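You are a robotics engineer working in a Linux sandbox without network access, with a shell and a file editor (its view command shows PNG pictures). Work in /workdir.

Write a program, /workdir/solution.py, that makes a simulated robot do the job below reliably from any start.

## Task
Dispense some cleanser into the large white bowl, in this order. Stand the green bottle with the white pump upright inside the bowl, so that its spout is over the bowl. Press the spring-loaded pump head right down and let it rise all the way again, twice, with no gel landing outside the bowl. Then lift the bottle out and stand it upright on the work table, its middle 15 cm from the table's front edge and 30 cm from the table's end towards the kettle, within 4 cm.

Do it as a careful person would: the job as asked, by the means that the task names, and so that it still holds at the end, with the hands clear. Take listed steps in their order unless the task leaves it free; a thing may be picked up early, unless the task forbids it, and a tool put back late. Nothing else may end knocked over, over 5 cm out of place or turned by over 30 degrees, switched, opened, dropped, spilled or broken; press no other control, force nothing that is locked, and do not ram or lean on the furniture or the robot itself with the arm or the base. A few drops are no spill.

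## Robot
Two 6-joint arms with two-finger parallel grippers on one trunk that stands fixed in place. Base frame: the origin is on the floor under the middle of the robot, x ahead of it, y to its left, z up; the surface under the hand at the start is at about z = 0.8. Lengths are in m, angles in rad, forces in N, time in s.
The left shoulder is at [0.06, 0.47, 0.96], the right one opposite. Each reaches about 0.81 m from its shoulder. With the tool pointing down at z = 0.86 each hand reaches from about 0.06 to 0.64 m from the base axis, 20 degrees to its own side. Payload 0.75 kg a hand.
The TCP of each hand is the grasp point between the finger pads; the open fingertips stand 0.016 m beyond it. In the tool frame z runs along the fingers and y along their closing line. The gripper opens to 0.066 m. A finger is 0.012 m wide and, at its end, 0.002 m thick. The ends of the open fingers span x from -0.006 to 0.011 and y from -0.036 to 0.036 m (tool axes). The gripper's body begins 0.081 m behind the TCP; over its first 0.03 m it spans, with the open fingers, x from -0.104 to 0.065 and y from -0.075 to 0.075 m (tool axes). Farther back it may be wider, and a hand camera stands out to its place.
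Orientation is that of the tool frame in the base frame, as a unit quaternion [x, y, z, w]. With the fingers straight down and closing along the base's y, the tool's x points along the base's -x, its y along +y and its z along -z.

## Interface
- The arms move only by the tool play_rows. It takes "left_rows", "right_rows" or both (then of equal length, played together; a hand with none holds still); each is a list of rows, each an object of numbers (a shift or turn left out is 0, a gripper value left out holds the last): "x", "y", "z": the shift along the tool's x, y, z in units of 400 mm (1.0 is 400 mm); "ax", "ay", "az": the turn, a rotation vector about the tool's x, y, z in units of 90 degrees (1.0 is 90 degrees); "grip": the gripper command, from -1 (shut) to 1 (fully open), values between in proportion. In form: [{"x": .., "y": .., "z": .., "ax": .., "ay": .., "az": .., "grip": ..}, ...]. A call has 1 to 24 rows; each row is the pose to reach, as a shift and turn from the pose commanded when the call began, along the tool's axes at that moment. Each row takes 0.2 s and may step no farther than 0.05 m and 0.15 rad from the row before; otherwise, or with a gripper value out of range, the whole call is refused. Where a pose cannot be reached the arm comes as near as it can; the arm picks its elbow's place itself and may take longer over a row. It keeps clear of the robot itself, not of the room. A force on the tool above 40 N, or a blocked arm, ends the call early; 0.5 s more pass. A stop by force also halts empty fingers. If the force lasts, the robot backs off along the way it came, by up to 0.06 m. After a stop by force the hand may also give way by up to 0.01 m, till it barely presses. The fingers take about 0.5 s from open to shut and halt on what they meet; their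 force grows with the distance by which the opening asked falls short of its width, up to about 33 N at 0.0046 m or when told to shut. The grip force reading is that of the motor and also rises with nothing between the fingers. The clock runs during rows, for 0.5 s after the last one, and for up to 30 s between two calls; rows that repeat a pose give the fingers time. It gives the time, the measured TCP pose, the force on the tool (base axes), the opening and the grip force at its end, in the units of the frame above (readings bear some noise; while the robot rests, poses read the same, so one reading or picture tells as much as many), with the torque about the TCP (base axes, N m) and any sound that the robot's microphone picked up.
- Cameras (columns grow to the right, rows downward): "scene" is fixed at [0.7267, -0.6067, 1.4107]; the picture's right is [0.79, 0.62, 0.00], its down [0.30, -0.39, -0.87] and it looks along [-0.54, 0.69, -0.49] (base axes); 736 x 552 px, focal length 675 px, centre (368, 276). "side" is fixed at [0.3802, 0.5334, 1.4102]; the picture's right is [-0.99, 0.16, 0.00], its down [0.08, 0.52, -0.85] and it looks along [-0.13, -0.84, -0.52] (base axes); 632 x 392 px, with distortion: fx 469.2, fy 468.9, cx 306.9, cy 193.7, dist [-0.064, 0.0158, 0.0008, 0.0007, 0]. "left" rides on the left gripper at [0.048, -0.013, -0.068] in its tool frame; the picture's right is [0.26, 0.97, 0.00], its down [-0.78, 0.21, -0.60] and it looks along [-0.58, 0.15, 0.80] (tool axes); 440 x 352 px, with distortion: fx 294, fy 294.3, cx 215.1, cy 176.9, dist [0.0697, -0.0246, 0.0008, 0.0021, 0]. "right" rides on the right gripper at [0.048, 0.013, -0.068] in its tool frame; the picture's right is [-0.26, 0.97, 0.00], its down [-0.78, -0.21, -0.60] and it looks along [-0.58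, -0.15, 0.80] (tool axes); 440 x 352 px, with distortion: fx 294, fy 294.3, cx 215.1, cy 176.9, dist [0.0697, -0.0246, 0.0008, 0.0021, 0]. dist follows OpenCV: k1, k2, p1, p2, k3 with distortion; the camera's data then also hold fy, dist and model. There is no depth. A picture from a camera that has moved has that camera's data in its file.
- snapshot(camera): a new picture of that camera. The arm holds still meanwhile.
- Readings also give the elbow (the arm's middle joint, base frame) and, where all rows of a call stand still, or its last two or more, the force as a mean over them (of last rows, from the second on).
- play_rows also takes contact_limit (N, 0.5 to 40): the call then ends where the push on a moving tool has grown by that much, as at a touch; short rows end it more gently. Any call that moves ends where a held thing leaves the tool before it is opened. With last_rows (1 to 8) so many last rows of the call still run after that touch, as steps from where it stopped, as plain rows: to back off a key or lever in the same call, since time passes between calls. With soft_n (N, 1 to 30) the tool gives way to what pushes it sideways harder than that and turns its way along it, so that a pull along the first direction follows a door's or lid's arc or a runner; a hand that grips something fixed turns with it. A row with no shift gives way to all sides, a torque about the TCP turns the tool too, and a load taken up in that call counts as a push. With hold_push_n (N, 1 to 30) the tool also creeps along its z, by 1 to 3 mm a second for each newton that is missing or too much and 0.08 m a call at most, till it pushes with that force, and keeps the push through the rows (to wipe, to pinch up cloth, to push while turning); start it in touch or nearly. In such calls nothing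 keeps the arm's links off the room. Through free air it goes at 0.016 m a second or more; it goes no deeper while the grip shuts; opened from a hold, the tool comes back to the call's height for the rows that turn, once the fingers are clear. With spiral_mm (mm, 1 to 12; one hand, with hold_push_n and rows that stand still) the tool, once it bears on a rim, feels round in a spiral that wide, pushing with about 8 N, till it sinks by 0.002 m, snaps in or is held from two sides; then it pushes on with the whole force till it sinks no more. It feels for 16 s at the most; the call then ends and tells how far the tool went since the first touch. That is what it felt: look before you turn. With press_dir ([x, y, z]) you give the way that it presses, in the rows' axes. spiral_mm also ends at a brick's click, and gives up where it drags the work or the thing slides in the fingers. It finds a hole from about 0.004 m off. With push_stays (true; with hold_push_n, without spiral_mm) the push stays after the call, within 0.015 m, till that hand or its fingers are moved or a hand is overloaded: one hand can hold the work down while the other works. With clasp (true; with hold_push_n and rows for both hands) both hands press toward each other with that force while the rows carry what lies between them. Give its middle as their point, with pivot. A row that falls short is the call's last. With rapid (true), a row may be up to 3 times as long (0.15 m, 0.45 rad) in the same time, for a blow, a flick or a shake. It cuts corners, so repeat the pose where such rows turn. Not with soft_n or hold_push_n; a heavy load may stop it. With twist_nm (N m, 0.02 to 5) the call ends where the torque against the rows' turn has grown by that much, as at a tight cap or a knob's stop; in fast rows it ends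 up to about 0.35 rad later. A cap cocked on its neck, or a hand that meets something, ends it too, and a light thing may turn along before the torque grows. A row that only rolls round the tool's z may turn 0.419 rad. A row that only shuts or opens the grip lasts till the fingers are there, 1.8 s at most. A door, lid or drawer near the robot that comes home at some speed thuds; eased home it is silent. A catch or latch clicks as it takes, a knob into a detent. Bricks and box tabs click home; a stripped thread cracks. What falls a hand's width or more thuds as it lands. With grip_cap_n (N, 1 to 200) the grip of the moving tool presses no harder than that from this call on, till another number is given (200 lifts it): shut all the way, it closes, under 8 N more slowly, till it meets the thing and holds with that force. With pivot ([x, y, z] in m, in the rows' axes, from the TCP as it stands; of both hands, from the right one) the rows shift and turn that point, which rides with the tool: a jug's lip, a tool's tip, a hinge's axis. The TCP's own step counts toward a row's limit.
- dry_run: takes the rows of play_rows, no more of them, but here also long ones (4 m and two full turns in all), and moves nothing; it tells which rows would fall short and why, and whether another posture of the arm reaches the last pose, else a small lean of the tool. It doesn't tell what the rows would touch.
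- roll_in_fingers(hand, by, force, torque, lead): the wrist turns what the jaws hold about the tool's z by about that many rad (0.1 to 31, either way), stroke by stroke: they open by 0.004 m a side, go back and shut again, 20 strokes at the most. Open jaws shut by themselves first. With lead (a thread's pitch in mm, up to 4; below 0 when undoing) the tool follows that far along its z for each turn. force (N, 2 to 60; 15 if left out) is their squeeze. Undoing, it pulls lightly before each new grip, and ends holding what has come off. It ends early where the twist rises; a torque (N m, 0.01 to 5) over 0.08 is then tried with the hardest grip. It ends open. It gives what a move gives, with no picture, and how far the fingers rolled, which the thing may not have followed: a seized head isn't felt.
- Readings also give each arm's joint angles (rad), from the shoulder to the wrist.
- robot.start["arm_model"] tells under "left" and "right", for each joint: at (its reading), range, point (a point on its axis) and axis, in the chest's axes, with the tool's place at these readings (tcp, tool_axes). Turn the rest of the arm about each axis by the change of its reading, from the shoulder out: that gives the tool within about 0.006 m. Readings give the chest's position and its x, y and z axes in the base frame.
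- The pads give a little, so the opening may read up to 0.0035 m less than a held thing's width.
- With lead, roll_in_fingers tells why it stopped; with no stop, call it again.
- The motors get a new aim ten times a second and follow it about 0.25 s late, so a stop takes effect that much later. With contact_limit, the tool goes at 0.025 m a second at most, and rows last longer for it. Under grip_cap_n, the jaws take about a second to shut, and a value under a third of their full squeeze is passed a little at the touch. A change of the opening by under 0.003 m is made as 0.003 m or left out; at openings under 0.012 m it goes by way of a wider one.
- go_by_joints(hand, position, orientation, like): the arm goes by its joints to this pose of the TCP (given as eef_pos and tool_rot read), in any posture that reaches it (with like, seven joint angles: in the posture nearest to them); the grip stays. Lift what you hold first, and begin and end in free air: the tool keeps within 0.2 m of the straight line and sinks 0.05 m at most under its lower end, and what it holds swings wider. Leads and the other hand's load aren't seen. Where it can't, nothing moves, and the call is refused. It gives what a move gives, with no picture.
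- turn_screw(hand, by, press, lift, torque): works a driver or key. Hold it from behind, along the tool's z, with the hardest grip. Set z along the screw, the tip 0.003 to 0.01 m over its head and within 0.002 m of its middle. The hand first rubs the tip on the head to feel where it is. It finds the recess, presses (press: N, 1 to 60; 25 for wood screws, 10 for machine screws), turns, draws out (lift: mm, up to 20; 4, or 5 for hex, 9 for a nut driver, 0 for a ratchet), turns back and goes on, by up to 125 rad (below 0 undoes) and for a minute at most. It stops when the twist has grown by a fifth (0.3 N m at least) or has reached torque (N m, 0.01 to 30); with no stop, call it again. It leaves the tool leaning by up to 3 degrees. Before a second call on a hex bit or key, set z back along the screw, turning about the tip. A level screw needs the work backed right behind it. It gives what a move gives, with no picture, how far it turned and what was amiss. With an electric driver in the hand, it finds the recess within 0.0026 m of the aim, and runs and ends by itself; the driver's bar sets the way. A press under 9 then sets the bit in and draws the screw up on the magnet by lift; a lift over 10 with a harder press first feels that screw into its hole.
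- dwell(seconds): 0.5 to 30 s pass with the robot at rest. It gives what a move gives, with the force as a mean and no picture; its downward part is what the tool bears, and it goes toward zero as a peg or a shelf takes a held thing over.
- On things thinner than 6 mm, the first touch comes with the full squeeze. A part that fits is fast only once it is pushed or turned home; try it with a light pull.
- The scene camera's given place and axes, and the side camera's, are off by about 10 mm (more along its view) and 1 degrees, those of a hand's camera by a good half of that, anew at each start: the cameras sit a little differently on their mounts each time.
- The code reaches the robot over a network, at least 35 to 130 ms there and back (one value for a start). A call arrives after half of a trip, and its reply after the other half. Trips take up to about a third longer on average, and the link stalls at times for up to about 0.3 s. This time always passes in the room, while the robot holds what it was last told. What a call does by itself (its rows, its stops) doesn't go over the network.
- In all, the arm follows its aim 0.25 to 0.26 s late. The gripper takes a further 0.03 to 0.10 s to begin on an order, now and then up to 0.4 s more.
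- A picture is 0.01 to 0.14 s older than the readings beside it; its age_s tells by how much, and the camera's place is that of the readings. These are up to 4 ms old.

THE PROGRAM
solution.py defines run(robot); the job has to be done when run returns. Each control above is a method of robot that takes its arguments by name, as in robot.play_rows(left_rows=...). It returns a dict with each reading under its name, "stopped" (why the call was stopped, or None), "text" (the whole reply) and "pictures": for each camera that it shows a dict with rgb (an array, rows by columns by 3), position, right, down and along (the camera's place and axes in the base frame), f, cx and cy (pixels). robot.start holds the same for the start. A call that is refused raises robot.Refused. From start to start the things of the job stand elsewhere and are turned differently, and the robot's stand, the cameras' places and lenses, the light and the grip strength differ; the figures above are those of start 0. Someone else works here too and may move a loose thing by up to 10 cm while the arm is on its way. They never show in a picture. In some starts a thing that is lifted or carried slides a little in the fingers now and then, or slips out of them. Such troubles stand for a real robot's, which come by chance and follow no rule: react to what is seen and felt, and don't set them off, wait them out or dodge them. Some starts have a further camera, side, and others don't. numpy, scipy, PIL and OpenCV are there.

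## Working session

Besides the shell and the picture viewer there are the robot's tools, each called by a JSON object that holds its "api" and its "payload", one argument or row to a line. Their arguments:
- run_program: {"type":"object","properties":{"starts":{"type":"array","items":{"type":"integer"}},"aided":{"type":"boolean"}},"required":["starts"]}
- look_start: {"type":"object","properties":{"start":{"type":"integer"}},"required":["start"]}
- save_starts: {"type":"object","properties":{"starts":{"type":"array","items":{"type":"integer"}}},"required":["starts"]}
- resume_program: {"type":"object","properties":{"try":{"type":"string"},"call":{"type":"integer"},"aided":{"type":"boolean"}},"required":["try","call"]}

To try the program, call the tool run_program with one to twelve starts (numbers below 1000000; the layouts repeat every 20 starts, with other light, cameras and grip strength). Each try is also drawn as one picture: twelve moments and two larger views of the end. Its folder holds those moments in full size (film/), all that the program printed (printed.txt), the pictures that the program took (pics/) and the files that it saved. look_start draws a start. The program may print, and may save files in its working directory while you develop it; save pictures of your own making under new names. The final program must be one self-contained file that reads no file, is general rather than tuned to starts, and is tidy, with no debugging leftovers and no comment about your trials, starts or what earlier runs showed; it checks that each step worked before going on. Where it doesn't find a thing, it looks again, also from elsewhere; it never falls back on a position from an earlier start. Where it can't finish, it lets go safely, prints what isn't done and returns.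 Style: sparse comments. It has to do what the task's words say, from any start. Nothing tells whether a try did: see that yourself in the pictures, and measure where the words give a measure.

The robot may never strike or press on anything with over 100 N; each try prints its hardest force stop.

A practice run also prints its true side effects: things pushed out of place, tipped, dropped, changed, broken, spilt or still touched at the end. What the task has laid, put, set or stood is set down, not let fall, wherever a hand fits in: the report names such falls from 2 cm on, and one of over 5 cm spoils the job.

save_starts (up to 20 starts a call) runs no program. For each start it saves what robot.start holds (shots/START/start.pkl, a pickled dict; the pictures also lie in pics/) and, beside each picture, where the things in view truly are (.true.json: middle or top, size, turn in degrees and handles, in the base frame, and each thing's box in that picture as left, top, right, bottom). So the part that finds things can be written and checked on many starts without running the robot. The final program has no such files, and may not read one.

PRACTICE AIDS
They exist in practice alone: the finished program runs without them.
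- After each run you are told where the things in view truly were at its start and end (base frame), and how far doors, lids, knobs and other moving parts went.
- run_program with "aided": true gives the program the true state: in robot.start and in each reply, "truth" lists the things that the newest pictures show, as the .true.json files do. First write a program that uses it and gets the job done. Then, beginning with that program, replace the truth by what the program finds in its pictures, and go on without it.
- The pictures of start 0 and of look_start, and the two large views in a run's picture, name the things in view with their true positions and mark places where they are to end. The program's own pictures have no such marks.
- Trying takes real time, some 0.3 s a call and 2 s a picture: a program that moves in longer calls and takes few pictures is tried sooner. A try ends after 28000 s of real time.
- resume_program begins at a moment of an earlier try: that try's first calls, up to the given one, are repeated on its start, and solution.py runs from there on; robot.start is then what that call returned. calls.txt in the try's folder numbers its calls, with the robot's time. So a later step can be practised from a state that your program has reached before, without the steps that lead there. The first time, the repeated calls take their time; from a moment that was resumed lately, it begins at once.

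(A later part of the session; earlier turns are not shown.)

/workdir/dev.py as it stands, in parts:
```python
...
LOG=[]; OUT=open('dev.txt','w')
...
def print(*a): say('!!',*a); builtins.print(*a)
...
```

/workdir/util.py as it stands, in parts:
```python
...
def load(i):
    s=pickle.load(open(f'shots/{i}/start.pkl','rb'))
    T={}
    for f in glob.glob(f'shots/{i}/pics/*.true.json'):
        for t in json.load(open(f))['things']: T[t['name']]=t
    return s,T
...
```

```bash
cd /workdir && cat p3_arm.py p4_sight.py dev.py mk.sh
```

```text
LEVEL = np.array([[0.0, 0, 1], [0, 1, 0], [-1, 0, 0]])


class Trouble(Exception):
    pass


def level(pitch, swing=0.0):
    """The attitude that is pitched down and swung about the vertical, with the closing line level."""
    return Rotation.from_euler("XY", [-swing, pitch]).as_euler("YXZ") * [1, -1, 1]


class Arm:
    """One arm. Its attitude is (pitch down, swing to the left, roll), counted from the line shoulder - hand."""

    def __init__(self, cell, hand):
        self.cell, self.hand = cell, hand
        self.model = cell.readings["arm_model"][hand]
        points = np.array(self.model["point"])
        self.shoulder = points[1] + cell.readings["chest position"]
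        self.span = np.linalg.norm(points[3] - points[1]) + np.linalg.norm(points[5] - points[3])
        self.length = np.linalg.norm(self.model["tcp"] - points[5])

    def posture(self):
        return self.cell.belief.postures[self.hand]

    def pose(self):
        return self.cell.belief.tool(self.hand)

    def bearing(self, pos):
        return np.arctan2(pos[1] - self.shoulder[1], pos[0] - self.shoulder[0])

    def radius(self, pos):
        return np.linalg.norm((pos - self.shoulder)[:2])

    def rotation(self, pos, attitude):
        pitch, swing, roll = attitude
        return turn(UP * self.bearing(pos)) @ LEVEL @ Rotation.from_euler("YXZ", [pitch, -swing, roll]).as_matrix()

    def attitude(self, pos, rot):
        return Rotation.from_matrix(LEVEL.T @ turn(-UP * self.bearing(pos)) @ rot).as_euler("YXZ") * [1, -1, 1]

    def reaches(self, pos, attitude):
        wrist = pos - self.length * self.rotation(pos, attitude)[:, 2] - self.shoulder
        return np.linalg.norm(wrist) < self.span - 0.004 and np.linalg.norm(wrist[:2]) > 0.08

    def play(self, poses, **options):
        """Play poses as steps from the pose as read, so that the arm's present lag is carried along."""
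        rot, pos = self.posture().rot, self.posture().pos
        for first in range(0, len(poses), 24):
            rows = []
            for next_rot, next_pos in poses[first:first + 24]:
                values = np.r_[rot.T @ (next_pos - pos) / 0.4, turn_of(rot.T @ next_rot) / (np.pi / 2)]
                rows.append(dict(zip(("x", "y", "z", "ax", "ay", "az"), values.tolist())))
            reply = self.cell.call("play_rows", **{self.hand + "_rows": rows}, **options)
            rot, pos = next_rot, next_pos
            if reply["stopped"]:
                break
        return reply["stopped"]

    def step(self, target, attitude, pace=0.028, **options):
        """One eased, straight move towards a true pose; gives why it was stopped, if it was."""
        now, (true_rot, true_pos) = self.posture(), self.pose()
        error = turn_of(now.rot.T @ true_rot)
        end = target - (true_pos - now.pos)
        begin = self.attitude(now.pos, now.rot)
        change = wrap(np.array(attitude) - [error[1], 0, error[2]] - begin)
        turning = np.linalg.norm(change) + abs(wrap(self.bearing(end) - self.bearing(now.pos)))
        count = int(max(np.linalg.norm(end - now.pos) / pace, turning / 0.08)) + 2
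        poses = []
        for share in (1 - np.cos(np.linspace(0, np.pi, count + 1)[1:])) / 2:
            pos = now.pos + share * (end - now.pos)
            poses.append((self.rotation(pos, begin + share * change), pos))
        return self.play(poses, **options)

    def move(self, target, attitude, within=0.02, pace=0.028):
        """Go to a true pose, correcting for the joints' lag, and pushing on a little where they stick."""
        error, extra = target - self.pose()[1], 0.0
        for attempt in range(10):
            if self.step(target + extra * unit(error), attitude, pace):
                raise Trouble(f"the {self.hand} hand was stopped")
            before, error = np.linalg.norm(error), target - self.pose()[1]
            if np.linalg.norm(error) < within + 0.0002 * attempt:
                return
            extra = 0.002 if attempt and np.linalg.norm(error) > 0.75 * before else 0.0
        if np.linalg.norm(error) > within + 0.005:
            raise Trouble(f"the {self.hand} hand fell {np.linalg.norm(error):.3f} m short")

    def shift(self, by):
        """Shift the hand's aim without turning it; gives how far the hand rose."""
        before = self.posture()
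        shares = np.linspace(0, 1, int(np.linalg.norm(by) / 0.015) + 2)[1:]
        self.play([(before.rot, before.pos + share * by) for share in shares])
        return self.posture().pos[2] - before.pos[2]

    def rise(self, height):
        """Take up the joints' friction until the hand has risen; it then won't sag when it draws back."""
        risen = 0.0
        for _ in range(10):
            risen += self.shift(UP * max(height - risen, 0.007))
            if risen > 0.7 * height:
                return

    def grip(self, opening, rows=2):
        value = float(np.clip(2 * opening / 0.066 - 1, -1, 1))
        self.cell.call("play_rows", **{self.hand + "_rows": [{"grip": value}] * rows})
        return self.posture().opening


class Cell:
    """The robot, its latest readings and what it believes."""

    def __init__(self, robot):
        self.robot, self.readings = robot, dict(robot.start)
        self.belief = Belief(robot.start)
        self.arms = {hand: Arm(self, hand) for hand in HANDS}
        self.fixed = [name for name in ("scene", "side") if name in robot.start["pictures"]]

    def call(self, control, **arguments):
        reply = getattr(self.robot, control)(**arguments)
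        self.readings.update(reply)
        if control != "snapshot":
            for hand, arm in self.arms.items():
                self.belief.arm_moved(hand, Posture(arm.model, self.readings, hand))
        return reply

    def look(self, name):
        view = View(name, self.call("snapshot", camera=name)["pictures"][name])
        if name in HANDS:
            posture, (rot, shift) = self.arms[name].posture(), self.belief.mounts[name]
            posture.rot = view.rot @ rot.T
            posture.pos = view.pos - posture.rot @ shift
            hide_fingers(view, *self.belief.in_camera(view, "fingers"), posture.opening)
        return view


SHAPES = {"bottle": BOTTLE, "bowl": BOWL, "table": TABLE}
GRID = np.dstack(np.meshgrid(np.arange(0.2, 0.795, 0.01), np.arange(-0.55, 0.445, 0.01), indexing="ij"))
BOWL_FLOOR = 0.007


class Sight:
    """Finds and follows the things in pictures that were taken with the arms as they stand."""

    def __init__(self, belief):
        self.belief = belief
        self.votes = np.zeros(len(YAWS))

    def spout(self):
        return YAWS[np.argmax(self.votes + 0.5 * (np.roll(self.votes, 1) + np.roll(self.votes, -1)))]

    def see(self, view, thing, quality=0.45, visible=0.2):
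        """Look for a thing where it is expected. Gives how sure the sighting is, 0 for none."""
        match = self.belief.search(view, thing, SHAPES[thing])
        if not match or match.quality < quality or match.visible < visible or not self.belief.fuse(view, thing, match):
            return 0
        if thing == "bottle" and not self.belief.holder:
            self.votes = self.votes + spout_votes(view, match)
        return (match.quality - 0.3) * match.visible

    def find(self, views, thing):
        """Look for the bottle or the bowl anywhere on the table."""
        belief = self.belief
        places = np.dstack([GRID, np.full(GRID.shape[:2], belief.x[belief.at["height"]])])
        fits = [scan(view, SHAPES[thing], *belief.camera(view, belief.x), places) for view in views]
        near = [cv2.dilate(fit, np.ones((5, 5))) for fit in fits]
        together, guesses = sum(near) + 0.3 * sum(fits), []
        for fit in [together] * 3 + fits:
            for guess in guesses if fit is together else []:
                fit = np.where(np.linalg.norm(GRID - GRID[guess], axis=2) < 0.04, 0, fit)
            guess = np.unravel_index(fit.argmax(), fit.shape)
            if fit[guess] > 0.25 and all(np.linalg.norm(GRID[guess] - GRID[other]) > 0.03 for other in guesses):
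                guesses.append(guess)
        before = best = 0.4, belief.x, belief.cov, self.votes
        for guess in guesses:
            belief.x, belief.cov, self.votes = before[1].copy(), before[2].copy(), before[3]
            if thing == "bowl":
                belief.reset(thing, [*GRID[guess], 0], [0.015, 0.015, 0.0005])
            else:
                inside = np.linalg.norm(GRID[guess] - belief.pose("bowl")[1][:2]) < 0.04
                slack = [0.003, 0.03, 0.03] if inside else [0.0005, 0.002, 0.002]
                belief.reset(thing, [*GRID[guess], BOWL_FLOOR * inside, 0, 0], [0.015, 0.015, *slack])
                self.votes = 0 * self.votes
            sureness = sum(self.see(views[i], thing, 0.5) for i in np.argsort([-fit[guess] for fit in near]))
            if sureness > best[0]:
                best = sureness, belief.x, belief.cov, self.votes
        belief.x, belief.cov, self.votes = best[1:]
        return best is not before


import pickle, builtins, time, functools
np.set_printoptions(precision=4, suppress=True, linewidth=200)
LOG=[]; OUT=open('dev.txt','w')
def say(*a): builtins.print(*a,file=OUT,flush=True)
def print(*a): say('!!',*a); builtins.print(*a)
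def things(r):
    t=r.get('truth') or []; t=t['things'] if isinstance(t,dict) else t
    return {x['name']:x for x in t}
_call=Cell.call
def call(self,control,**k):
    r=_call(self,control,**k); e={a:b for a,b in self.readings.items() if a not in('pictures','arm_model')}
    e['control']=control; e['args']=k
    LOG.append(e); T=things(r)
    if control!='snapshot':
        for h in HANDS:
            if h+'_rows' in k:
                a=self.arms[h]; R,p=a.pose(); n=k[h+'_rows']
                tb=T.get('cleanser bottle',{}); tw=T.get('splash bowl',{})
                say(f"#{len(LOG)} {r['clock']:.0f} {h[0]} d{np.linalg.norm([n[-1].get(c,0) for c in 'xyz'])*400:.0f}",(p*1000).round(1),np.degrees(a.attitude(p,R)).round(0),'q',a.posture().joints[4:6].round(1),'F',np.round(r[h+'_contact_force']),r[h+'_opening'],r['stopped'] or '',*([tb.get('centre'),tb.get('tilt'),T.get('cleanser pump',{}).get('now')] if T else []),*[f'{a}:{b}' for a,b in r.items() if 'sound' in a or 'heard' in a or 'micro' in a])
    return r
Cell.call=call
_see=Sight.see
QUIET=[0]
def see(self,view,thing,*a,**k):
    s=_see(self,view,thing,*a,**k); m=LAST[0]; b=self.belief
    if not QUIET[0]:
        extra=''
        if thing=='bottle' and b.holder:
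            r,p=b.tool(b.holder); br,bp=b.pose('bottle'); extra=f'inhand {(r.T@(bp+NECK*br[:,2]-p)*1000).round(1)} {np.degrees((r.T@br[:,2])[1:]).round(1)}'
        elif thing=='bottle': extra=f'spout {np.degrees(self.spout()):.0f}'
        say(f'     {"see" if s else "MISS"} [{len(SEEN)-1}] {view.name} {thing}',f'q{m.quality:.2f} v{m.visible:.2f} mis{getattr(m,"misfit",-1):.0f}' if m else None,(b.pose(thing)[1]*1000).round(1),np.degrees(b.pose(thing)[0][:2,2]).round(1) if thing=='bottle' else '',extra)
    return s
Sight.see=see
_find=Sight.find
def find(self,views,thing):
    QUIET[0]=1; ok=_find(self,views,thing); QUIET[0]=0
    say('     FIND',thing,ok,(self.belief.pose(thing)[1]*1000).round(1),f'spout {np.degrees(self.spout()):.0f}',f'[..{len(SEEN)-1}]'); return ok
Sight.find=find
def traced(name):
    f=getattr(Job,name)
    def g(self,*a,**k):
        say('==',name); return f(self,*a,**k)
    setattr(Job,name,g)
for n in ('survey','find_table','pick','put_in_bowl','put','set_down','let_go','stroke','pump','back_out','withdraw','recover'): traced(n)
SEEN=[]; LAST=[None]
_search=search
def search(view,shape,*a,**k):
    m=LAST[0]=_search(view,shape,*a,**k)
    if not any(v is view for v,_,_ in SEEN): SEEN.append((view,len(LOG),[]))
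    if m: next(s for s in SEEN if s[0] is view)[2].append(m)
    return m
_run=run
def run(robot):
    try: _run(robot)
    finally:
        pickle.dump(({a:b for a,b in robot.start.items() if a!='pictures'},LOG),open('log.pkl','wb'))
        pickle.dump([(v.name,n,cv2.imencode('.jpg',v.rgb,[1,92])[1],np.packbits(v.maps[...,2]>0),[(m.px.astype('f4'),m.hits.astype('f2'),m.quality,m.visible) for m in ms]) for v,n,ms in SEEN],open('seen.pkl','wb'))
cd /workdir; cat p1_vision.py p2_belief.py p3_arm.py p4_sight.py p5_job.py $@ > solution.py; python3 -c "import ast;ast.parse(open('solution.py').read())"
```

```bash
cd /workdir && cat p1_vision.py p2_belief.py
```

```text
"""Stand the pump bottle in the bowl, pump twice, and stand it at its place on the table."""
import cv2
import numpy as np
from scipy.spatial.transform import Rotation

DEG = np.pi / 180
UP = np.array([0.0, 0.0, 1.0])
YAWS = np.arange(0, 360, 3) * DEG
GREEN, WHITE, ANY, DARK, TINT = range(5)

# Profiles from foot to top: radius, height, and the look of the edge from there on.
BOTTLE_PROFILE = np.array([
    [0, 0, GREEN], [0.0333, 0, GREEN], [0.036, 0.0044, GREEN], [0.036, 0.1066, GREEN], [0.0345, 0.111, GREEN],
    [0.016, 0.13, GREEN], [0.016, 0.142, GREEN], [0.005, 0.14201, ANY], [0.005, 0.1702, ANY],
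    [0.0152, 0.17021, ANY], [0.0152, 0.1825, ANY], [0.0123, 0.186, ANY], [0, 0.18601, ANY]])
BOWL_PROFILE = np.array([
    [0, 0, ANY], [0.044, 0, ANY], [0.06, 0.012, ANY], [0.0685, 0.0215, ANY], [0.0735, 0.03, ANY],
    [0.0794, 0.046, ANY],
    [0.0842, 0.066, WHITE], [0, 0.06601, WHITE]])


def turn(vector):
    return cv2.Rodrigues(np.asarray(vector, float))[0]


def turn_of(matrix):
    return Rotation.from_matrix(matrix).as_rotvec()


def heading(angle):
    return np.stack([np.cos(angle), np.sin(angle), 0 * angle], -1)


def wrap(angle):
    return (angle + np.pi) % (2 * np.pi) - np.pi


def unit(v):
    return v / (np.linalg.norm(v, axis=-1, keepdims=True) + 1e-12)


def jacobian(function, x, step=1e-5):
    base = function(x)
    return np.stack([(function(x + step * e) - base) / step for e in np.eye(len(x))], -1)


class View:
    """A picture as maps of lightness, greenness and what is not hidden, with its lens."""

    def __init__(self, name, picture):
        self.name = name
        self.pos = np.array(picture["position"], float)
        axes = np.stack([picture["right"], picture["down"], picture["along"]], 1)
        self.rot = Rotation.from_matrix(axes).as_matrix()
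        self.f = np.array([picture["f"], picture.get("fy") or picture["f"]])
        self.centre = np.array([picture["cx"], picture["cy"]]) - 0.5
        self.dist = np.zeros(5) if picture.get("dist") is None else np.array(picture["dist"], float)
        self.rgb = np.asarray(picture["rgb"])
        r, g, b = np.moveaxis(cv2.GaussianBlur(self.rgb.astype(np.float32), (0, 0), 0.6), 2, 0)
        light = (r + g + b) / 3
        self.maps = np.dstack([light / 255, (g - 0.7 * r - 0.3 * b) / (light + 40), np.ones_like(light)])
        self.hide(np.pad(np.zeros_like(light[2:-2, 2:-2]), 2, constant_values=1))

    def hide(self, mask):
        self.maps[mask > 0, 2] = 0
        self.blurred = {0: self.maps}

    def pixels(self, points):
        z = np.maximum(points[..., 2], 1e-3)
        x, y = np.clip(points[..., 0] / z, -1.5, 1.5), np.clip(points[..., 1] / z, -1.5, 1.5)
        k1, k2, p1, p2, k3 = self.dist
        r2 = x * x + y * y
        gain = 1 + r2 * (k1 + r2 * (k2 + r2 * k3))
        u = x * gain + 2 * p1 * x * y + p2 * (r2 + 2 * x * x)
        v = y * gain + 2 * p2 * x * y + p1 * (r2 + 2 * y * y)
        return np.stack([u, v], -1) * self.f + self.centre

    def sample(self, px, blur=0):
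        if blur not in self.blurred:
            self.blurred[blur] = cv2.GaussianBlur(self.maps, (0, 0), blur)
        flat = px.reshape(-1, px.shape[-2], 2).astype(np.float32)
        values = cv2.remap(self.blurred[blur], flat, None, cv2.INTER_LINEAR, borderMode=cv2.BORDER_REPLICATE)
        return values.reshape(*px.shape[:-1], 3)


def contrast(inner, outer, kind):
    """How much the change from inner to outer looks like an edge of that kind; 1 is a clear one."""
    light, green = (inner[..., 0] - outer[..., 0]) / 0.05, (inner[..., 1] - outer[..., 1]) / 0.025
    score = np.select([kind == GREEN, kind == WHITE, kind == DARK, kind == TINT],
                      [green + 0.35 * np.minimum(abs(light), 3), np.maximum(light, -0.3 * light) - 0.6 * green,
                       -light / 2, 1.6 * green + 0.15 * np.minimum(abs(light), 2)], np.hypot(light, green))
    return score * (np.minimum(inner[..., 2], outer[..., 2]) > 0.9)


class Lathe:
    """A solid of revolution about z."""

    def __init__(self, profile, middle):
        self.profile, self.middle = profile, np.array([0, 0, middle])

    def outline(self, eye, spacing):
        """Points of the silhouette seen from eye, with tangents, outward normals and kinds."""
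        r, z, kinds = self.profile.T
        d, bearing = np.hypot(eye[0], eye[1]), np.arctan2(eye[1], eye[0])
        dr, dz = np.diff(r), np.diff(z)
        length = np.hypot(dr, dz)
        nr, nz = dz / length, -dr / length
        limit = nr * r[:-1] + nz * (z[:-1] - eye[2])
        rows = []
        for i in range(len(length)):
            if abs(limit[i]) < abs(nr[i] * d):
                n = int(max(1, length[i] / spacing))
                s = (np.arange(n) + 0.5) / n
                for a in np.arccos(limit[i] / (nr[i] * d)) * np.array([-1, 1]):
                    rows.append((r[i] + s * dr[i], z[i] + s * dz[i], a, nr[i], nz[i], 0, kinds[i]))
            if i and nr[i - 1] * nz[i] > nz[i - 1] * nr[i]:
                a = np.linspace(-np.pi, np.pi, int(max(8, 2 * np.pi * r[i] / spacing)), endpoint=False)
                a = a[(nr[i - 1] * d * np.cos(a) - limit[i - 1]) * (nr[i] * d * np.cos(a) - limit[i]) < 0]
                rows.append((r[i], z[i], a, nr[i - 1] + nr[i], nz[i - 1] + nz[i], 1, kinds[i]))
        pr, pz, a, mr, mz, ring, kind = np.hstack([np.broadcast_arrays(*row) for row in rows])
        c, s = np.cos(a + bearing), np.sin(a + bearing)
        points = np.stack([pr * c, pr * s, pz], 1)
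        tangents = np.where(ring[:, None] > 0, np.stack([-s, c, 0 * c], 1), np.stack([-mz * c, -mz * s, mr], 1))
        ray = points[:, None] + unit(eye - points)[:, None] * np.arange(0.003, 0.2, 0.004)[:, None]
        wall = np.interp(ray[..., 2], z, r, left=0, right=0)
        seen = (np.hypot(ray[..., 0], ray[..., 1]) > wall - 0.0005).all(1)
        return points[seen], tangents[seen], np.stack([mr * c, mr * s, mz], 1)[seen], kind[seen]


class Lines:
    """Straight edges, each as (start, end, outward direction, number of points, kind)."""

    def __init__(self, edges, middle):
        self.middle = np.array(middle, float)
        parts = [(np.linspace(a, b, n), [unit(np.subtract(b, a))] * n, [out] * n, [kind] * n)
                 for a, b, out, n, kind in edges]
        self.parts = [np.concatenate(column) for column in zip(*parts)]

    def outline(self, eye, spacing):
        return self.parts


def seen_outline(view, shape, rot, shift, spacing):
    """The outline in the camera's frame: points, their outward directions across the line of sight, kinds."""
    distance = np.linalg.norm(rot @ shape.middle + shift)
    points, tangents, normals, kinds = shape.outline(-rot.T @ shift, spacing * distance / view.f[0])
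    points = points @ rot.T + shift
    across = unit(np.cross(points, tangents @ rot.T))
    return points, across * np.where(np.sum(across * (normals @ rot.T), 1) < 0, -1, 1)[:, None], kinds


def find_edges(view, px, normals, kinds, reach):
    """For each outline point the offset to the likeliest edge along its normal, and that edge's weight."""
    steps = np.arange(-np.ceil(reach) - 2, np.ceil(reach) + 2.1, 0.5)
    line = px[:, None] + normals[:, None] * steps[:, None]
    side = (normals[:, ::-1] * [1, -1])[:, None]
    values = sum(view.sample(line + k * side) for k in (-1, 0, 1)) / 3
    score = contrast(values[:, :-6], values[:, 6:], kinds[:, None])
    before, at, after, steps = score[:, :-2], score[:, 1:-1], score[:, 2:], steps[4:-4]
    worth = np.sqrt(np.maximum(at, 0)) * (at >= np.maximum(before, after)) * np.exp(-0.5 * (steps / reach) ** 2)
    best = np.arange(len(px)), worth.argmax(1)
    a, b, c = before[best], at[best], after[best]
    offsets = steps[best[1]] + 0.25 * np.clip((a - c) / np.minimum(a - 2 * b + c, -1e-6), -1, 1)
    return offsets, np.clip(b - 0.4, 0, 1) * (worth[best] > 0) * (np.minimum(a, c) != 0)


class Match:
    """A shape's pose in a camera's frame, fitted to the picture's edges from a guess."""

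    def __init__(self, view, shape, expected, spread, guess, reaches):
        self.shape = shape
        self.rot = turn(guess[3:]) @ expected[0]
        self.middle = expected[0] @ shape.middle + expected[1] + guess[:3]
        prior = np.linalg.inv(spread)
        for reach in reaches:
            points, across, kinds = seen_outline(view, shape, self.rot, self.middle - self.rot @ shape.middle, 3)
            self.px = view.pixels(points)
            slope = jacobian(lambda d: view.pixels(points + d[:3] + np.cross(d[3:], points - self.middle)), np.zeros(6))
            tangents = unit(view.pixels(points + 1e-4 * np.cross(across, unit(points))) - self.px)
            normals = tangents[:, ::-1] * [1, -1]
            normals *= np.sign(np.sum(normals * (view.pixels(points + 1e-4 * across) - self.px), 1))[:, None]
            offsets, weights = find_edges(view, self.px, normals, kinds, reach)
            rows, step = np.einsum("ni,nij->nj", normals, slope), np.zeros(6)
            for scale in reach * np.array([1, 0.5, 0.3, 0.3]):
                w = weights / (1 + ((offsets - rows @ step) / scale) ** 2) ** 2 / (reach / 1.5) ** 2
                self.information = rows.T @ (rows * w[:, None])
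                step = np.linalg.solve(self.information + prior, rows.T @ (w * offsets) + prior @ self.gap(*expected))
            self.middle, self.rot = self.middle + step[:3], turn(step[3:]) @ self.rot
        visible = view.sample(self.px[None])[0, :, 2] > 0.9
        self.hits = weights * (abs(offsets - rows @ step) < 1.2)
        self.visible = visible.mean()
        self.quality = self.hits.sum() / max(visible.sum(), 20)
        self.surprise = self.gap(*expected) @ prior @ self.gap(*expected)
        self.merit = self.quality * self.visible ** 0.5 - 0.005 * self.surprise

    def gap(self, rot, shift):
        return np.r_[rot @ self.shape.middle + shift - self.middle, turn_of(rot @ self.rot.T)]


def search(view, shape, expected, spread, count=4000):
    """The best match among poses drawn round the expected one, or None if the shape is out of view."""
    random = np.random.default_rng(0)
    points, across, kinds = seen_outline(view, shape, *expected, 3)
    pick = np.linspace(0, len(points) - 1, 64).astype(int)
    points, across, kinds = points[pick], across[pick], kinds[pick]
    middle = expected[0] @ shape.middle + expected[1]
    if middle[2] < 0.01 and isinstance(shape, Lathe):
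        return None
    pixel = np.linalg.norm(points, axis=1, keepdims=True) / view.f[0]
    effect = np.hstack([across, np.cross(points - middle, across)]) / pixel
    prior = np.linalg.inv(spread)

    def scores(guesses, width):
        sides = []
        for side in (points - width * pixel * across, points + width * pixel * across):
            moved = side + guesses[:, None, :3] + np.cross(guesses[:, None, 3:], side - middle)
            sides.append(view.sample(view.pixels(moved), width / 3))
        fit = np.clip(contrast(*sides, kinds), -1, 2).mean(1)
        return fit - 0.005 * np.einsum("ni,ij,nj->n", guesses, prior, guesses)

    guesses = random.standard_normal((count, 6)) @ np.linalg.cholesky(spread).T
    guesses = guesses[np.argsort(-scores(guesses, 6))]
    seeds = []
    while len(seeds) < 6 and len(guesses):
        seeds.append(guesses[0])
        guesses = guesses[np.std((guesses - guesses[0]) @ effect.T, axis=1) > 6]
    seeds = np.array(seeds)
    for width in (5, 4, 3):
        jitter = np.linalg.cholesky(np.linalg.inv(prior + effect.T @ effect / len(effect) / (0.5 * width) ** 2))
        guesses = seeds[:, None] + random.standard_normal((1, 150, 6)) @ jitter.T
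        best = scores(guesses.reshape(-1, 6), width).reshape(len(seeds), -1).argmax(1)
        seeds = guesses[np.arange(len(seeds)), best]
    return max((Match(view, shape, expected, spread, seed, (6, 5, 4, 3, 2, 2)) for seed in seeds), key=lambda m: m.merit)


def scan(view, shape, rot, pos, places):
    """How well the upright shape fits the picture at each place of a grid, for a camera at (rot, pos)."""
    fit = np.zeros(places.shape[:2], np.float32)
    for i in range(0, fit.shape[0], 10):
        for j in range(0, fit.shape[1], 10):
            shifts = (places[i:i + 10, j:j + 10] - pos) @ rot
            centre = shifts.mean((0, 1))
            if (centre + shape.middle @ rot)[2] > 0.12:
                points, across, kinds = seen_outline(view, shape, rot.T, centre, 5)
                points = points + (shifts - centre)[:, :, None]
                sides = [view.sample(view.pixels(points + side * across), 2) for side in (-0.008, 0.008)]
                fit[i:i + 10, j:j + 10] = np.clip(contrast(*sides, kinds), -1, 2).mean(-1)
    return fit


def spout_votes(view, match):
    """Evidence for each of YAWS as the spout's direction: its white bar, and the label that lies under it."""
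    foot = match.middle - match.rot @ match.shape.middle
    ways, axis = heading(YAWS) @ match.rot.T, match.rot[:, 2]
    head = foot + 0.1755 * axis
    bar = head + ways[:, None] * np.linspace(0.02, 0.056, 13)[:, None]
    across = unit(np.cross(ways[:, None], bar)) * (0.0036 + 2.5 * np.linalg.norm(head) / view.f[0])
    middle, left, right = (view.sample(view.pixels(bar + side * across)) / [0.05, 0.025, 1] for side in (0, 1, -1))
    ridge = np.sqrt(np.clip(np.sum(((middle - left) * (middle - right))[..., :2], -1), 0, 4))
    clear = np.linalg.norm(np.cross(unit(bar), head), axis=-1) > 0.019
    clear &= np.minimum(middle, np.minimum(left, right))[..., 2] > 0.9
    votes = np.mean((ridge - 0.6) * clear, 1)

    wall = view.sample(view.pixels(foot + 0.036 * ways[:, None] + np.outer([0.099, 0.08, 0.07, 0.06, 0.05], axis)))
    green, label = wall[:, 0, 1], np.median(wall[:, 1:, 1], 1)
    facing = (ways @ unit(-foot - 0.06 * axis) > 0.35) & (wall[..., 2].min(1) > 0.9)
    whiter = np.clip((green - label) / 0.04 - 0.7, -0.7, 0.7) * facing
    return votes + (abs(wrap(YAWS[:, None] - YAWS)) < 64 * DEG) @ whiter / 15


def finger_edges(opening):
    """Per finger, in the tool's frame: the tip's two corners and the directions of the edges that lead back."""
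    for side in (-1, 1):
        y = side * opening / 2
        yield (np.array([0.0069, y + side * 0.0022, 0.0164]), np.array([0.21, side * 0.409, -1]),
               np.array([-0.0029, y, 0.0164]), np.array([-0.347, side * 0.0927, -1]))


def finger_shape(opening):
    edges = []
    for near, near_back, far, far_back in finger_edges(opening):
        edges += [(near + 0.002 * near_back, near + 0.03 * near_back, [1, 0, 0], 24, DARK),
                  (far + 0.002 * far_back, far + 0.04 * far_back, [-1, 0, 0], 24, DARK),
                  (far + [0.0015, 0, 0], far + [0.0083, 0, 0], [0, 0, 1], 12, DARK)]
    return Lines(edges, [0, 0, 0.01])


def hide_fingers(view, rot, shift, opening):
    mask = np.zeros(view.maps.shape[:2], np.uint8)
    for near, near_back, far, far_back in finger_edges(opening):
        back = np.linspace(0, 0.07, 15)[:, None]
        corners = np.vstack([near + back * near_back, far + back * far_back, far + [0.0098, 0, 0]])
        cv2.fillConvexPoly(mask, cv2.convexHull(view.pixels(corners @ rot.T + shift).astype(np.int32)), 1)
    view.hide(cv2.dilate(mask, np.ones((7, 7), np.uint8)))


BOTTLE, BOWL = Lathe(BOTTLE_PROFILE, 0.12), Lathe(BOWL_PROFILE, 0.066)
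TABLE = Lines([([0, -0.01, 0], [0, -0.25, 0], [-1, 0, 0], 50, TINT),
               ([0.01, 0, 0], [0.2, 0, 0], [0, 1, 0], 50, TINT)], [0, 0, 0])


HANDS = ("right", "left")
NECK = 0.139


class Posture:
    """A hand's pose as read, and how it would move with each joint."""

    def __init__(self, model, readings, hand):
        self.pos = np.array(readings[hand + "_eef_pos"], float)
        self.rot = Rotation.from_quat(readings[hand + "_tool_rot"]).as_matrix()
        self.opening = readings[hand + "_opening"]
        self.joints = np.array(readings[hand + "_joint angles"])
        rot, shift, axes, points = np.eye(3), np.zeros(3), [], []
        for axis, point, at, angle in zip(np.array(model["axis"]), np.array(model["point"]), model["at"], self.joints):
            if axis.any():
                axes.append(rot @ axis)
                points.append(rot @ point + shift)
                step = turn(axis * (angle - at))
                rot, shift = rot @ step, shift + rot @ (point - step @ point)
        self.turns = np.array(axes).T
        self.shifts = np.cross(axes, rot @ model["tcp"] + shift - np.array(points)).T


class Belief:
    """A Kalman filter over where the things are and how far the arms and cameras are off their readings."""

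    JOINTS = np.array([0.6, 0.4, 0.4, 2.0, 0.8, 4.0]) * DEG
    SLOP = np.array([0.0012] * 3 + [0.3 * DEG] * 3)

    def __init__(self, start):
        blocks = {"height": ([0.8], [0.003]),
                  "table": ([0.3, 0.43, 0], [0.06, 0.08, 2 * DEG]),
                  "bowl": ([0.42, -0.15, 0], [0.12, 0.2, 0.0005]),
                  "bottle": ([0.48, 0, 0, 0, 0], [0.12, 0.2, 0.0005, 0.002, 0.002])}
        for camera in ("scene", "side"):
            blocks[camera] = np.zeros(6), [0.01] * 3 + [0.8 * DEG] * 3
        self.mounts, self.postures, self.holder = {}, {}, None
        for hand in HANDS:
            blocks[hand + " mount"] = np.zeros(6), [0.005] * 3 + [0.45 * DEG] * 3
            blocks[hand + " joints"] = np.zeros(6), self.JOINTS
            blocks[hand + " slop"] = np.zeros(6), self.SLOP
            view, posture = View(hand, start["pictures"][hand]), Posture(start["arm_model"][hand], start, hand)
            self.mounts[hand] = posture.rot.T @ view.rot, posture.rot.T @ (view.pos - posture.pos)
            self.postures[hand] = posture
        ends = np.cumsum([len(mean) for mean, _ in blocks.values()])
        self.at = {name: np.arange(end - len(blocks[name][0]), end) for name, end in zip(blocks, ends)}
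        self.x = np.concatenate([mean for mean, _ in blocks.values()])
        self.cov = np.diag(np.concatenate([sigma for _, sigma in blocks.values()]) ** 2)

    def loosen(self, name, sigma):
        self.cov[self.at[name], self.at[name]] += np.square(sigma)

    def reset(self, name, mean, sigma):
        self.x[self.at[name]] = mean
        self.cov[self.at[name]] = self.cov[:, self.at[name]] = 0
        self.loosen(name, sigma)

    def arm_moved(self, hand, posture):
        before, self.postures[hand] = self.postures[hand], posture
        distance = np.linalg.norm(posture.pos - before.pos) + 0.15 * np.linalg.norm(turn_of(posture.rot @ before.rot.T))
        keep, slop = np.exp(-distance / 0.15), self.at[hand + " slop"]
        self.x[slop] *= keep
        self.cov[slop] *= keep
        self.cov[:, slop] *= keep
        self.loosen(hand + " slop", self.SLOP * np.sqrt(1 - keep ** 2))

    def tool(self, hand, x=None):
        """The hand's true pose."""
        x = self.x if x is None else x
        posture, joints, slop = self.postures[hand], x[self.at[hand + " joints"]], x[self.at[hand + " slop"]]
        return turn(posture.turns @ joints + slop[3:]) @ posture.rot, posture.pos + posture.shifts @ joints + slop[:3]

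    def mount(self, hand, x):
        error, (rot, shift) = x[self.at[hand + " mount"]], self.mounts[hand]
        return turn(error[3:]) @ rot, shift + error[:3]

    def camera(self, view, x):
        if view.name not in HANDS:
            error = x[self.at[view.name]]
            return turn(error[3:]) @ view.rot, view.pos + error[:3]
        (tool_rot, tool_pos), (rot, shift) = self.tool(view.name, x), self.mount(view.name, x)
        return tool_rot @ rot, tool_pos + tool_rot @ shift

    def pose(self, thing, x=None):
        """A thing's turn and the place of its foot. A held bottle is counted from the hand and swings at its neck."""
        x = self.x if x is None else x
        v, top = x[self.at[thing]], UP * x[self.at["height"]]
        if thing == "table":
            return turn(UP * v[2]), top + [v[0], v[1], 0]
        if thing == "bowl":
            return np.eye(3), top + v
        rot, neck = turn([v[3], v[4], 0]), top + v[:3] + UP * NECK
        if self.holder:
            tool_rot, tool_pos = self.tool(self.holder, x)
            rot, neck = tool_rot @ self.hold.T @ rot, tool_pos + tool_rot @ self.hold.T @ v[:3]
        return rot, neck - NECK * rot[:, 2]

    def take(self, hand):
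        rot, foot = self.pose("bottle")
        self.holder, (self.hold, pos) = hand, self.tool(hand)
        self.reset("bottle", np.r_[foot + NECK * rot[:, 2] - pos, -rot[1, 2], rot[0, 2]], [0.002] * 3 + [1.5 * DEG] * 2)

    def let_go(self):
        rot, foot = self.pose("bottle")
        self.holder = None
        self.reset("bottle", np.r_[foot[:2], foot[2] - self.x[self.at["height"]], 0, 0], [0.004] * 3 + [1 * DEG] * 2)

    def in_camera(self, view, thing, x=None):
        x = self.x if x is None else x
        if thing == "fingers":
            rot, shift = self.mount(view.name, x)
            return rot.T, -rot.T @ shift
        (camera_rot, camera_pos), (rot, pos) = self.camera(view, x), self.pose(thing, x)
        return camera_rot.T @ rot, camera_rot.T @ (pos - camera_pos)

    def spread(self, view, thing, shape):
        first = self.in_camera(view, thing)[0]

        def place(x):
            rot, shift = self.in_camera(view, thing, x)
            return np.r_[rot @ shape.middle + shift, turn_of(rot @ first.T)]

        slope = jacobian(place, self.x)
        return slope @ self.cov @ slope.T

    def search(self, view, thing, shape, count=3000):
        spread = 2 * self.spread(view, thing, shape) + np.diag(np.square([0.002] * 3 + [0.5 * DEG] * 3))
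        return search(view, shape, self.in_camera(view, thing), spread, count)

    def fuse(self, view, thing, match, limit=25):
        """Take a match in, unless it is too far from what was expected."""
        information = match.information / max(1, match.hits.sum() / 12)
        flaw = np.diag(np.square([0.0004] * 3 + [0.25 * DEG] * 3))
        information = np.linalg.solve(np.eye(6) + information @ flaw, information)
        x = self.x
        for _ in range(3):
            slope = jacobian(lambda y: match.gap(*self.in_camera(view, thing, y)), x)
            gap = match.gap(*self.in_camera(view, thing, x)) + slope @ (self.x - x)
            weight = np.linalg.solve(np.eye(6) + information @ slope @ self.cov @ slope.T, information)
            gain = self.cov @ slope.T @ weight
            x = self.x - gain @ gap
        match.misfit = gap @ weight @ gap
        if match.misfit > limit:
            return False
        cov = self.cov - gain @ slope @ self.cov
        self.x, self.cov = x, (cov + cov.T) / 2
        return True
```

```bash
cd /workdir && ls runs | tail -20; for s in 0 10 7; do echo "--- $s"; grep -c '^#' runs/012_start$s/dev.txt; grep -E '^(==|!!)|MISS' runs/012_start$s/dev.txt | tr '\n' ';' | cut -c1-1500; echo; done; ls runs/012_start0; cat runs/012_start0/printed.txt
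```

```text
004_start0
004_start13
004_start2
004_start7
005_start0
006_start0
007_start0
008_start0
009_start18
010_start0
010_start10
010_start7
011_start0
011_start19
011_start2
011_start20
011_start4
012_start0
012_start10
012_start7
--- 0
113
== survey;== find_table;     MISS [8] side table q0.00 v0.00 mis-1 [226.8 388.4 800. ]  ;== pick;== put_in_bowl;== set_down;== let_go;== back_out;== withdraw;== pump;== stroke;== stroke;== pick;== put;== set_down;== let_go;== back_out;== withdraw;== survey;!! Done: pumped twice into the bowl, and the bottle stands at its place.;

--- 10
124
== survey;== find_table;== pick;== put_in_bowl;== set_down;== let_go;== back_out;== withdraw;== pump;== stroke;== stroke;== pick;== put;== set_down;== let_go;== back_out;== withdraw;== survey;!! Done: pumped twice into the bowl, and the bottle stands at its place.;

--- 7
189
== survey;== find_table;     MISS [7] scene table q0.92 v0.25 mis-1 [326.4 482.  799.7]  ;== pick;== put;== set_down;== let_go;== back_out;== withdraw;== pick;== put_in_bowl;== set_down;== let_go;== back_out;== withdraw;== pump;== stroke;== stroke;== pick;== put;== set_down;== let_go;== back_out;== withdraw;== pick;== put;== set_down;== let_go;== back_out;== withdraw;== survey;!! Done: pumped twice into the bowl, and the bottle stands at its place.;

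calls.txt
dev.txt
film
film.png
log.pkl
pics
printed.txt
seen.pkl
solution.py
Done: pumped twice into the bowl, and the bottle stands at its place.
```

```bash
cd /workdir && awk '/== pump/,/== pick/' runs/012_start10/dev.txt | cut -c1-190
```

```text
== pump
#72 84 l d240 [ 207.   204.8 1106.8] [66. -1. 15.] q [0.  1.3] F [  5. -10.   7.] 0.056  [0.368, -0.07, 0.878] 0 -0.0
     see [29] left bowl q0.80 v1.00 mis0 [369.6 -69.1 800.6]  
     see [30] scene bowl q0.82 v1.00 mis0 [369.6 -69.1 800.6]  
     see [31] side bowl q0.72 v1.00 mis0 [369.7 -69.1 800.6]  
     see [31] left bottle q0.72 v1.00 mis0 [369.8 -69.9 806.6] [-0.  -0.2] spout 249
     see [31] scene bottle q0.69 v1.00 mis0 [369.3 -69.2 806.6] [ 0.1 -0.4] spout 243
     see [31] side bottle q0.88 v1.00 mis0 [369.5 -69.4 806.6] [ 0.1 -0.3] spout 243
#76 87 r d220 [ 323.7 -135.6 1044.9] [56.  2.  2.] q [0.  0.8] F [-7. -9. -3.] 0.066  [0.368, -0.07, 0.878] 0 -0.0
     see [32] right bottle q0.75 v0.54 mis5 [369.7 -68.8 806.5] [ 0.  -0.3] spout 243
#78 89 r d0 [ 329.1 -139.7 1045.2] [56.  2.  1.] q [0.  0.8] F [-5. -9. -4.] 0.0036  [0.368, -0.07, 0.878] 0 -0.0
== stroke
#79 90 r d80 [ 368.5  -74.9 1026.3] [55.  2.  0.] q [-0.   0.8] F [ -7. -11.  -3.] 0.0036  [0.368, -0.07, 0.878] 0 -0.0
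     see [33] right bottle q0.86 v0.14 mis1 [369.8 -69.  806.7] [-0.  -0.2] spout 243
#81 92 r d11 [ 371.2  -70.7 1021.5] [54.  2. -0.] q [0.  0.7] F [1. 0. 6.] 0.0036  [0.368, -0.07, 0.878] 0 -0.0
#82 93 r d7 [ 367.6  -71.8 1015. ] [55.  2. -1.] q [0.  0.7] F [2. 1. 3.] 0.0036  [0.368, -0.07, 0.878] 0 -0.0
     see [34] right bottle q0.67 v0.21 mis1 [370.  -68.7 806.5] [-0.  -0.2] spout 243
#84 94 r d4 [ 366.8  -73.1 1013.3] [55.  2. -0.] q [0.  0.7] F [ 1. -1.  4.] 0.0036  [0.368, -0.07, 0.878] 0 -0.0
#85 95 r d4 [ 366.9  -72.5 1009.6] [55.  2. -0.] q [0.  0.7] F [1. 1. 6.] 0.0036  [0.368, -0.07, 0.878] 0 -0.0
#86 96 r d4 [ 367.6  -72.  1006.6] [55.  2. -0.] q [-0.   0.7] F [1. 1. 8.] 0.0036  [0.368, -0.07, 0.878] 0 0.0023
#87 97 r d4 [ 367.8  -71.5 1004.2] [55.  2. -0.] q [-0.   0.7] F [2. 4. 9.] 0.0038  [0.369, -0.07, 0.878] 0 0.0047
#88 98 r d4 [ 367.4  -72.  1001.6] [55.  2. -0.] q [-0.   0.7] F [ 3.  6. 10.] 0.0038  [0.368, -0.07, 0.878] 0 0.0073
#89 99 r d4 [ 367.5  -72.1 1001.3] [55.  2. -0.] q [0.  0.7] F [ 3.  6. 11.] 0.0038  [0.368, -0.07, 0.878] 0 0.0076
#90 100 r d4 [ 367.5  -72.4 1000.6] [55.  2. -0.] q [0.  0.7] F [-3. -2.  8.] 0.0038  [0.368, -0.07, 0.878] 0 0.008
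#91 102 r d4 [367.4 -73.5 998.6] [55.  2. -0.] q [0.  0.7] F [-3. -3.  8.] 0.0038  [0.368, -0.07, 0.878] 0 0.0105
#92 103 r d4 [368.  -72.2 997.6] [55.  2. -0.] q [0.  0.7] F [ 0.  0. 15.] 0.0038  [0.369, -0.07, 0.878] 0 0.0111
#93 104 r d4 [367.8 -72.2 996.8] [55.  2. -0.] q [-0.   0.7] F [ 2.  0. 16.] 0.0038  [0.369, -0.07, 0.878] 0 0.0121
#94 105 r d4 [368.3 -72.  995.7] [55.  2. -0.] q [-0.   0.6] F [ 5.  4. 20.] 0.0038  [0.369, -0.07, 0.878] 0 0.013
#95 106 r d4 [368.2 -71.7 995.7] [54.  2. -0.] q [-0.   0.6] F [ 2.  2. 21.] 0.0038  [0.369, -0.069, 0.878] 0 0.013
#96 107 r d4 [368.2 -72.  995.6] [54.  2. -1.] q [0.  0.6] F [ 1. -0. 20.] 0.0038  [0.369, -0.069, 0.878] 0 0.013
#97 108 r d4 [368.2 -72.  995.6] [55.  2. -0.] q [0.  0.6] F [ 2.  1. 22.] 0.0038  [0.369, -0.069, 0.878] 0 0.013
#98 109 r d29 [ 363.8  -76.1 1002.2] [58.  2. -0.] q [-0.   0.8] F [-4. -8.  3.] 0.0038  [0.367, -0.072, 0.879] 2 0.0074
#99 110 r d23 [ 364.8  -71.8 1010.7] [57.  2.  0.] q [0.  0.8] F [-8. -9. -5.] 0.0036  [0.369, -0.07, 0.878] 0 -0.0
#100 111 r d15 [ 368.8  -70.8 1013.5] [56.  2. -0.] q [0.  0.8] F [ 4.  8. -2.] 0.0036  [0.369, -0.07, 0.878] 0 -0.0
#101 112 r d14 [ 367.1  -73.4 1026.9] [55.  2. -1.] q [0.  0.8] F [ 5.  8. -2.] 0.0036  [0.369, -0.07, 0.878] 0 -0.0
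     see [35] right bottle q0.82 v0.14 mis1 [370.  -68.8 806.6] [-0.  -0.2] spout 243
== stroke
#104 116 r d4 [ 369.4  -73.4 1029.2] [54.  2. -0.] q [-0.   0.8] F [ 9. 10.  3.] 0.0036  [0.369, -0.07, 0.878] 0 -0.0
#105 117 r d5 [ 367.3  -73.6 1027.9] [55.  2. -0.] q [0.  0.8] F [ 0. -2. -3.] 0.0036  [0.369, -0.07, 0.878] 0 -0.0
     see [36] right bottle q0.85 v0.14 mis0 [370.  -68.8 806.6] [-0.  -0.2] spout 243
#107 118 r d12 [ 368.3  -71.8 1025.7] [54.  2. -0.] q [-0.   0.7] F [2. 2. 6.] 0.0036  [0.369, -0.07, 0.878] 0 -0.0
#108 119 r d10 [ 367.7  -72.1 1016.6] [55.  2. -0.] q [-0.   0.7] F [2. 1. 7.] 0.0036  [0.369, -0.07, 0.878] 0 -0.0
     see [37] right bottle q0.63 v0.22 mis1 [370.1 -68.7 806.6] [-0.  -0.2] spout 243
#110 121 r d4 [ 367.   -71.5 1013.8] [55.  2. -1.] q [0.  0.7] F [-0.  1.  6.] 0.0036  [0.369, -0.07, 0.878] 0 -0.0
#111 122 r d4 [ 368.6  -73.4 1010.9] [55.  2. -0.] q [0.  0.7] F [2. 1. 6.] 0.0036  [0.369, -0.07, 0.878] 0 -0.0
#112 123 r d4 [ 368.7  -73.3 1007.8] [55.  2. -0.] q [0.  0.7] F [1. 1. 7.] 0.0038  [0.369, -0.07, 0.878] 0 0.0012
#113 124 r d4 [ 368.7  -72.9 1005.5] [55.  2. -0.] q [-0.   0.7] F [2. 0. 8.] 0.0038  [0.369, -0.069, 0.878] 0 0.0033
#114 125 r d4 [ 367.9  -72.7 1004.4] [55.  2. -0.] q [0.  0.7] F [-1. -4.  5.] 0.004  [0.368, -0.069, 0.878] 0 0.0045
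#115 126 r d4 [ 368.3  -72.3 1003. ] [55.  2. -0.] q [0.  0.7] F [ 1. -4. 10.] 0.004  [0.368, -0.069, 0.878] 0 0.006
#116 127 r d4 [ 368.4  -72.1 1000.4] [55.  2. -0.] q [-0.   0.7] F [-5. -9.  5.] 0.004  [0.368, -0.069, 0.878] 0 0.0087
#117 128 r d4 [368.6 -72.  999.5] [55.  2. -0.] q [-0.   0.7] F [ 3. -1. 13.] 0.004  [0.369, -0.069, 0.878] 0 0.0092
#118 129 r d4 [368.5 -71.1 997.8] [55.  2. -0.] q [0.  0.7] F [ 3.  1. 14.] 0.004  [0.368, -0.068, 0.878] 1 0.0112
#119 130 r d4 [367.9 -71.8 995.8] [54.  2. -0.] q [0.  0.6] F [ 4.  1. 14.] 0.004  [0.368, -0.068, 0.878] 1 0.013
#120 131 r d4 [367.9 -72.9 995.8] [55.  2. -0.] q [-0.   0.7] F [ 3. -2. 12.] 0.004  [0.368, -0.069, 0.878] 0 0.013
#121 132 r d4 [368.2 -72.8 995.8] [55.  2. -0.] q [-0.   0.7] F [ 3.  0. 18.] 0.004  [0.368, -0.069, 0.878] 0 0.013
#122 133 r d4 [368.2 -72.8 995.7] [55.  2. -0.] q [-0.   0.7] F [ 1. -4. 18.] 0.004  [0.368, -0.069, 0.878] 0 0.013
#123 134 r d29 [ 362.6  -72.9 1004. ] [58.  2. -0.] q [-0.   0.8] F [-5. -9.  1.] 0.004  [0.366, -0.069, 0.879] 2 0.006
#124 135 r d22 [ 364.2  -70.5 1009.6] [57.  2. -0.] q [0.  0.8] F [-6. -5. -6.] 0.0036  [0.368, -0.069, 0.878] 0 -0.0
#125 136 r d16 [ 366.8  -71.5 1015.1] [57.  2. -0.] q [0.  0.8] F [ 2.  2. -6.] 0.0036  [0.368, -0.069, 0.878] 0 -0.0
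#126 137 r d10 [ 367.8  -71.1 1025.7] [55.  2. -0.] q [0.  0.8] F [ 1.  4. -5.] 0.0036  [0.368, -0.069, 0.878] 0 -0.0
     see [38] right bottle q0.89 v0.14 mis1 [370.2 -68.7 806.6] [-0.  -0.2] spout 243
#129 141 r d92 [ 318.  -133.5 1074.2] [53.  2. -0.] q [0.  0.8] F [ 7. 11.  3.] 0.0036  [0.368, -0.069, 0.878] 0 -0.0
#130 143 r d0 [ 317.7 -134.1 1073.9] [54.  2. -0.] q [0.  0.8] F [ 5.  7. -1.] 0.0656  [0.368, -0.069, 0.878] 0 -0.0
== pick
```

```bash
cd /workdir && cat > t_sum.py <<'E'
import sys,glob,pickle,numpy as np,re
GOAL={}
for ls,g in (((0,2,18),(.38,.09)),((17,),(.38,.14)),((4,12,19),(.43,.09)),((8,10,11,13,15,16),(.43,.14)),((3,9),(.43,.19)),((1,5,6,14),(.48,.14)),((7,),(.48,.19))):
    for l in ls: GOAL[l]=g
def things(r):
    t=r.get('truth') or []; t=t['things'] if isinstance(t,dict) else t
    return {x['name']:x for x in t}
for d in sorted(glob.glob(f'runs/{sys.argv[1]}_start*'),key=lambda s:int(s.split('start')[1])):
    s=int(d.split('start')[1])
    try: start,LOG=pickle.load(open(d+'/log.pkl','rb'))
    except Exception as e: print(s,'nolog'); continue
    txt=open(d+'/dev.txt').read()
    tr=re.findall(r'!! (.*)',txt)
    picks=txt.count('== pick'); strokes=txt.count('== stroke')
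    out=f"{s}(L{s%20}) t{LOG[-1].get('clock',0):.0f} picks{picks} strokes{strokes}"
    T=[things(e) for e in LOG]
    if any(T):
        b=[t['cleanser bottle'] for t in T if 'cleanser bottle' in t]
        pump=[t['cleanser pump']['now'] for t in T if 'cleanser pump' in t]
        peaks=[];cur=0
        for p in pump:
            if p>0.001: cur=max(cur,p)
            elif cur: peaks.append(round(cur*1000,1)); cur=0
        out+=f" err{np.round((np.array(b[-1]['centre'][:2])-GOAL[s%20])*1000)} maxtilt{max(x.get('tilt',0) for x in b)} peaks{peaks}"
    print(out,'|',' ; '.join(t[:60].replace('Trouble: ','') for t in tr if not t.startswith('Done')),'| DONE' if any(t.startswith('Done') for t in tr) else '| NOT DONE')
E
python3 t_sum.py 012; sh mk.sh dev.py
```

```text
0(L0) t185 picks2 strokes2 err[-1.  2.] maxtilt3 peaks[13.0, 13.0] |  | DONE
7(L7) t316 picks4 strokes2 err[-3. -4.] maxtilt3 peaks[13.0, 13.0] |  | DONE
10(L10) t203 picks2 strokes2 err[ 3. -4.] maxtilt3 peaks[13.0, 13.0] |  | DONE
```

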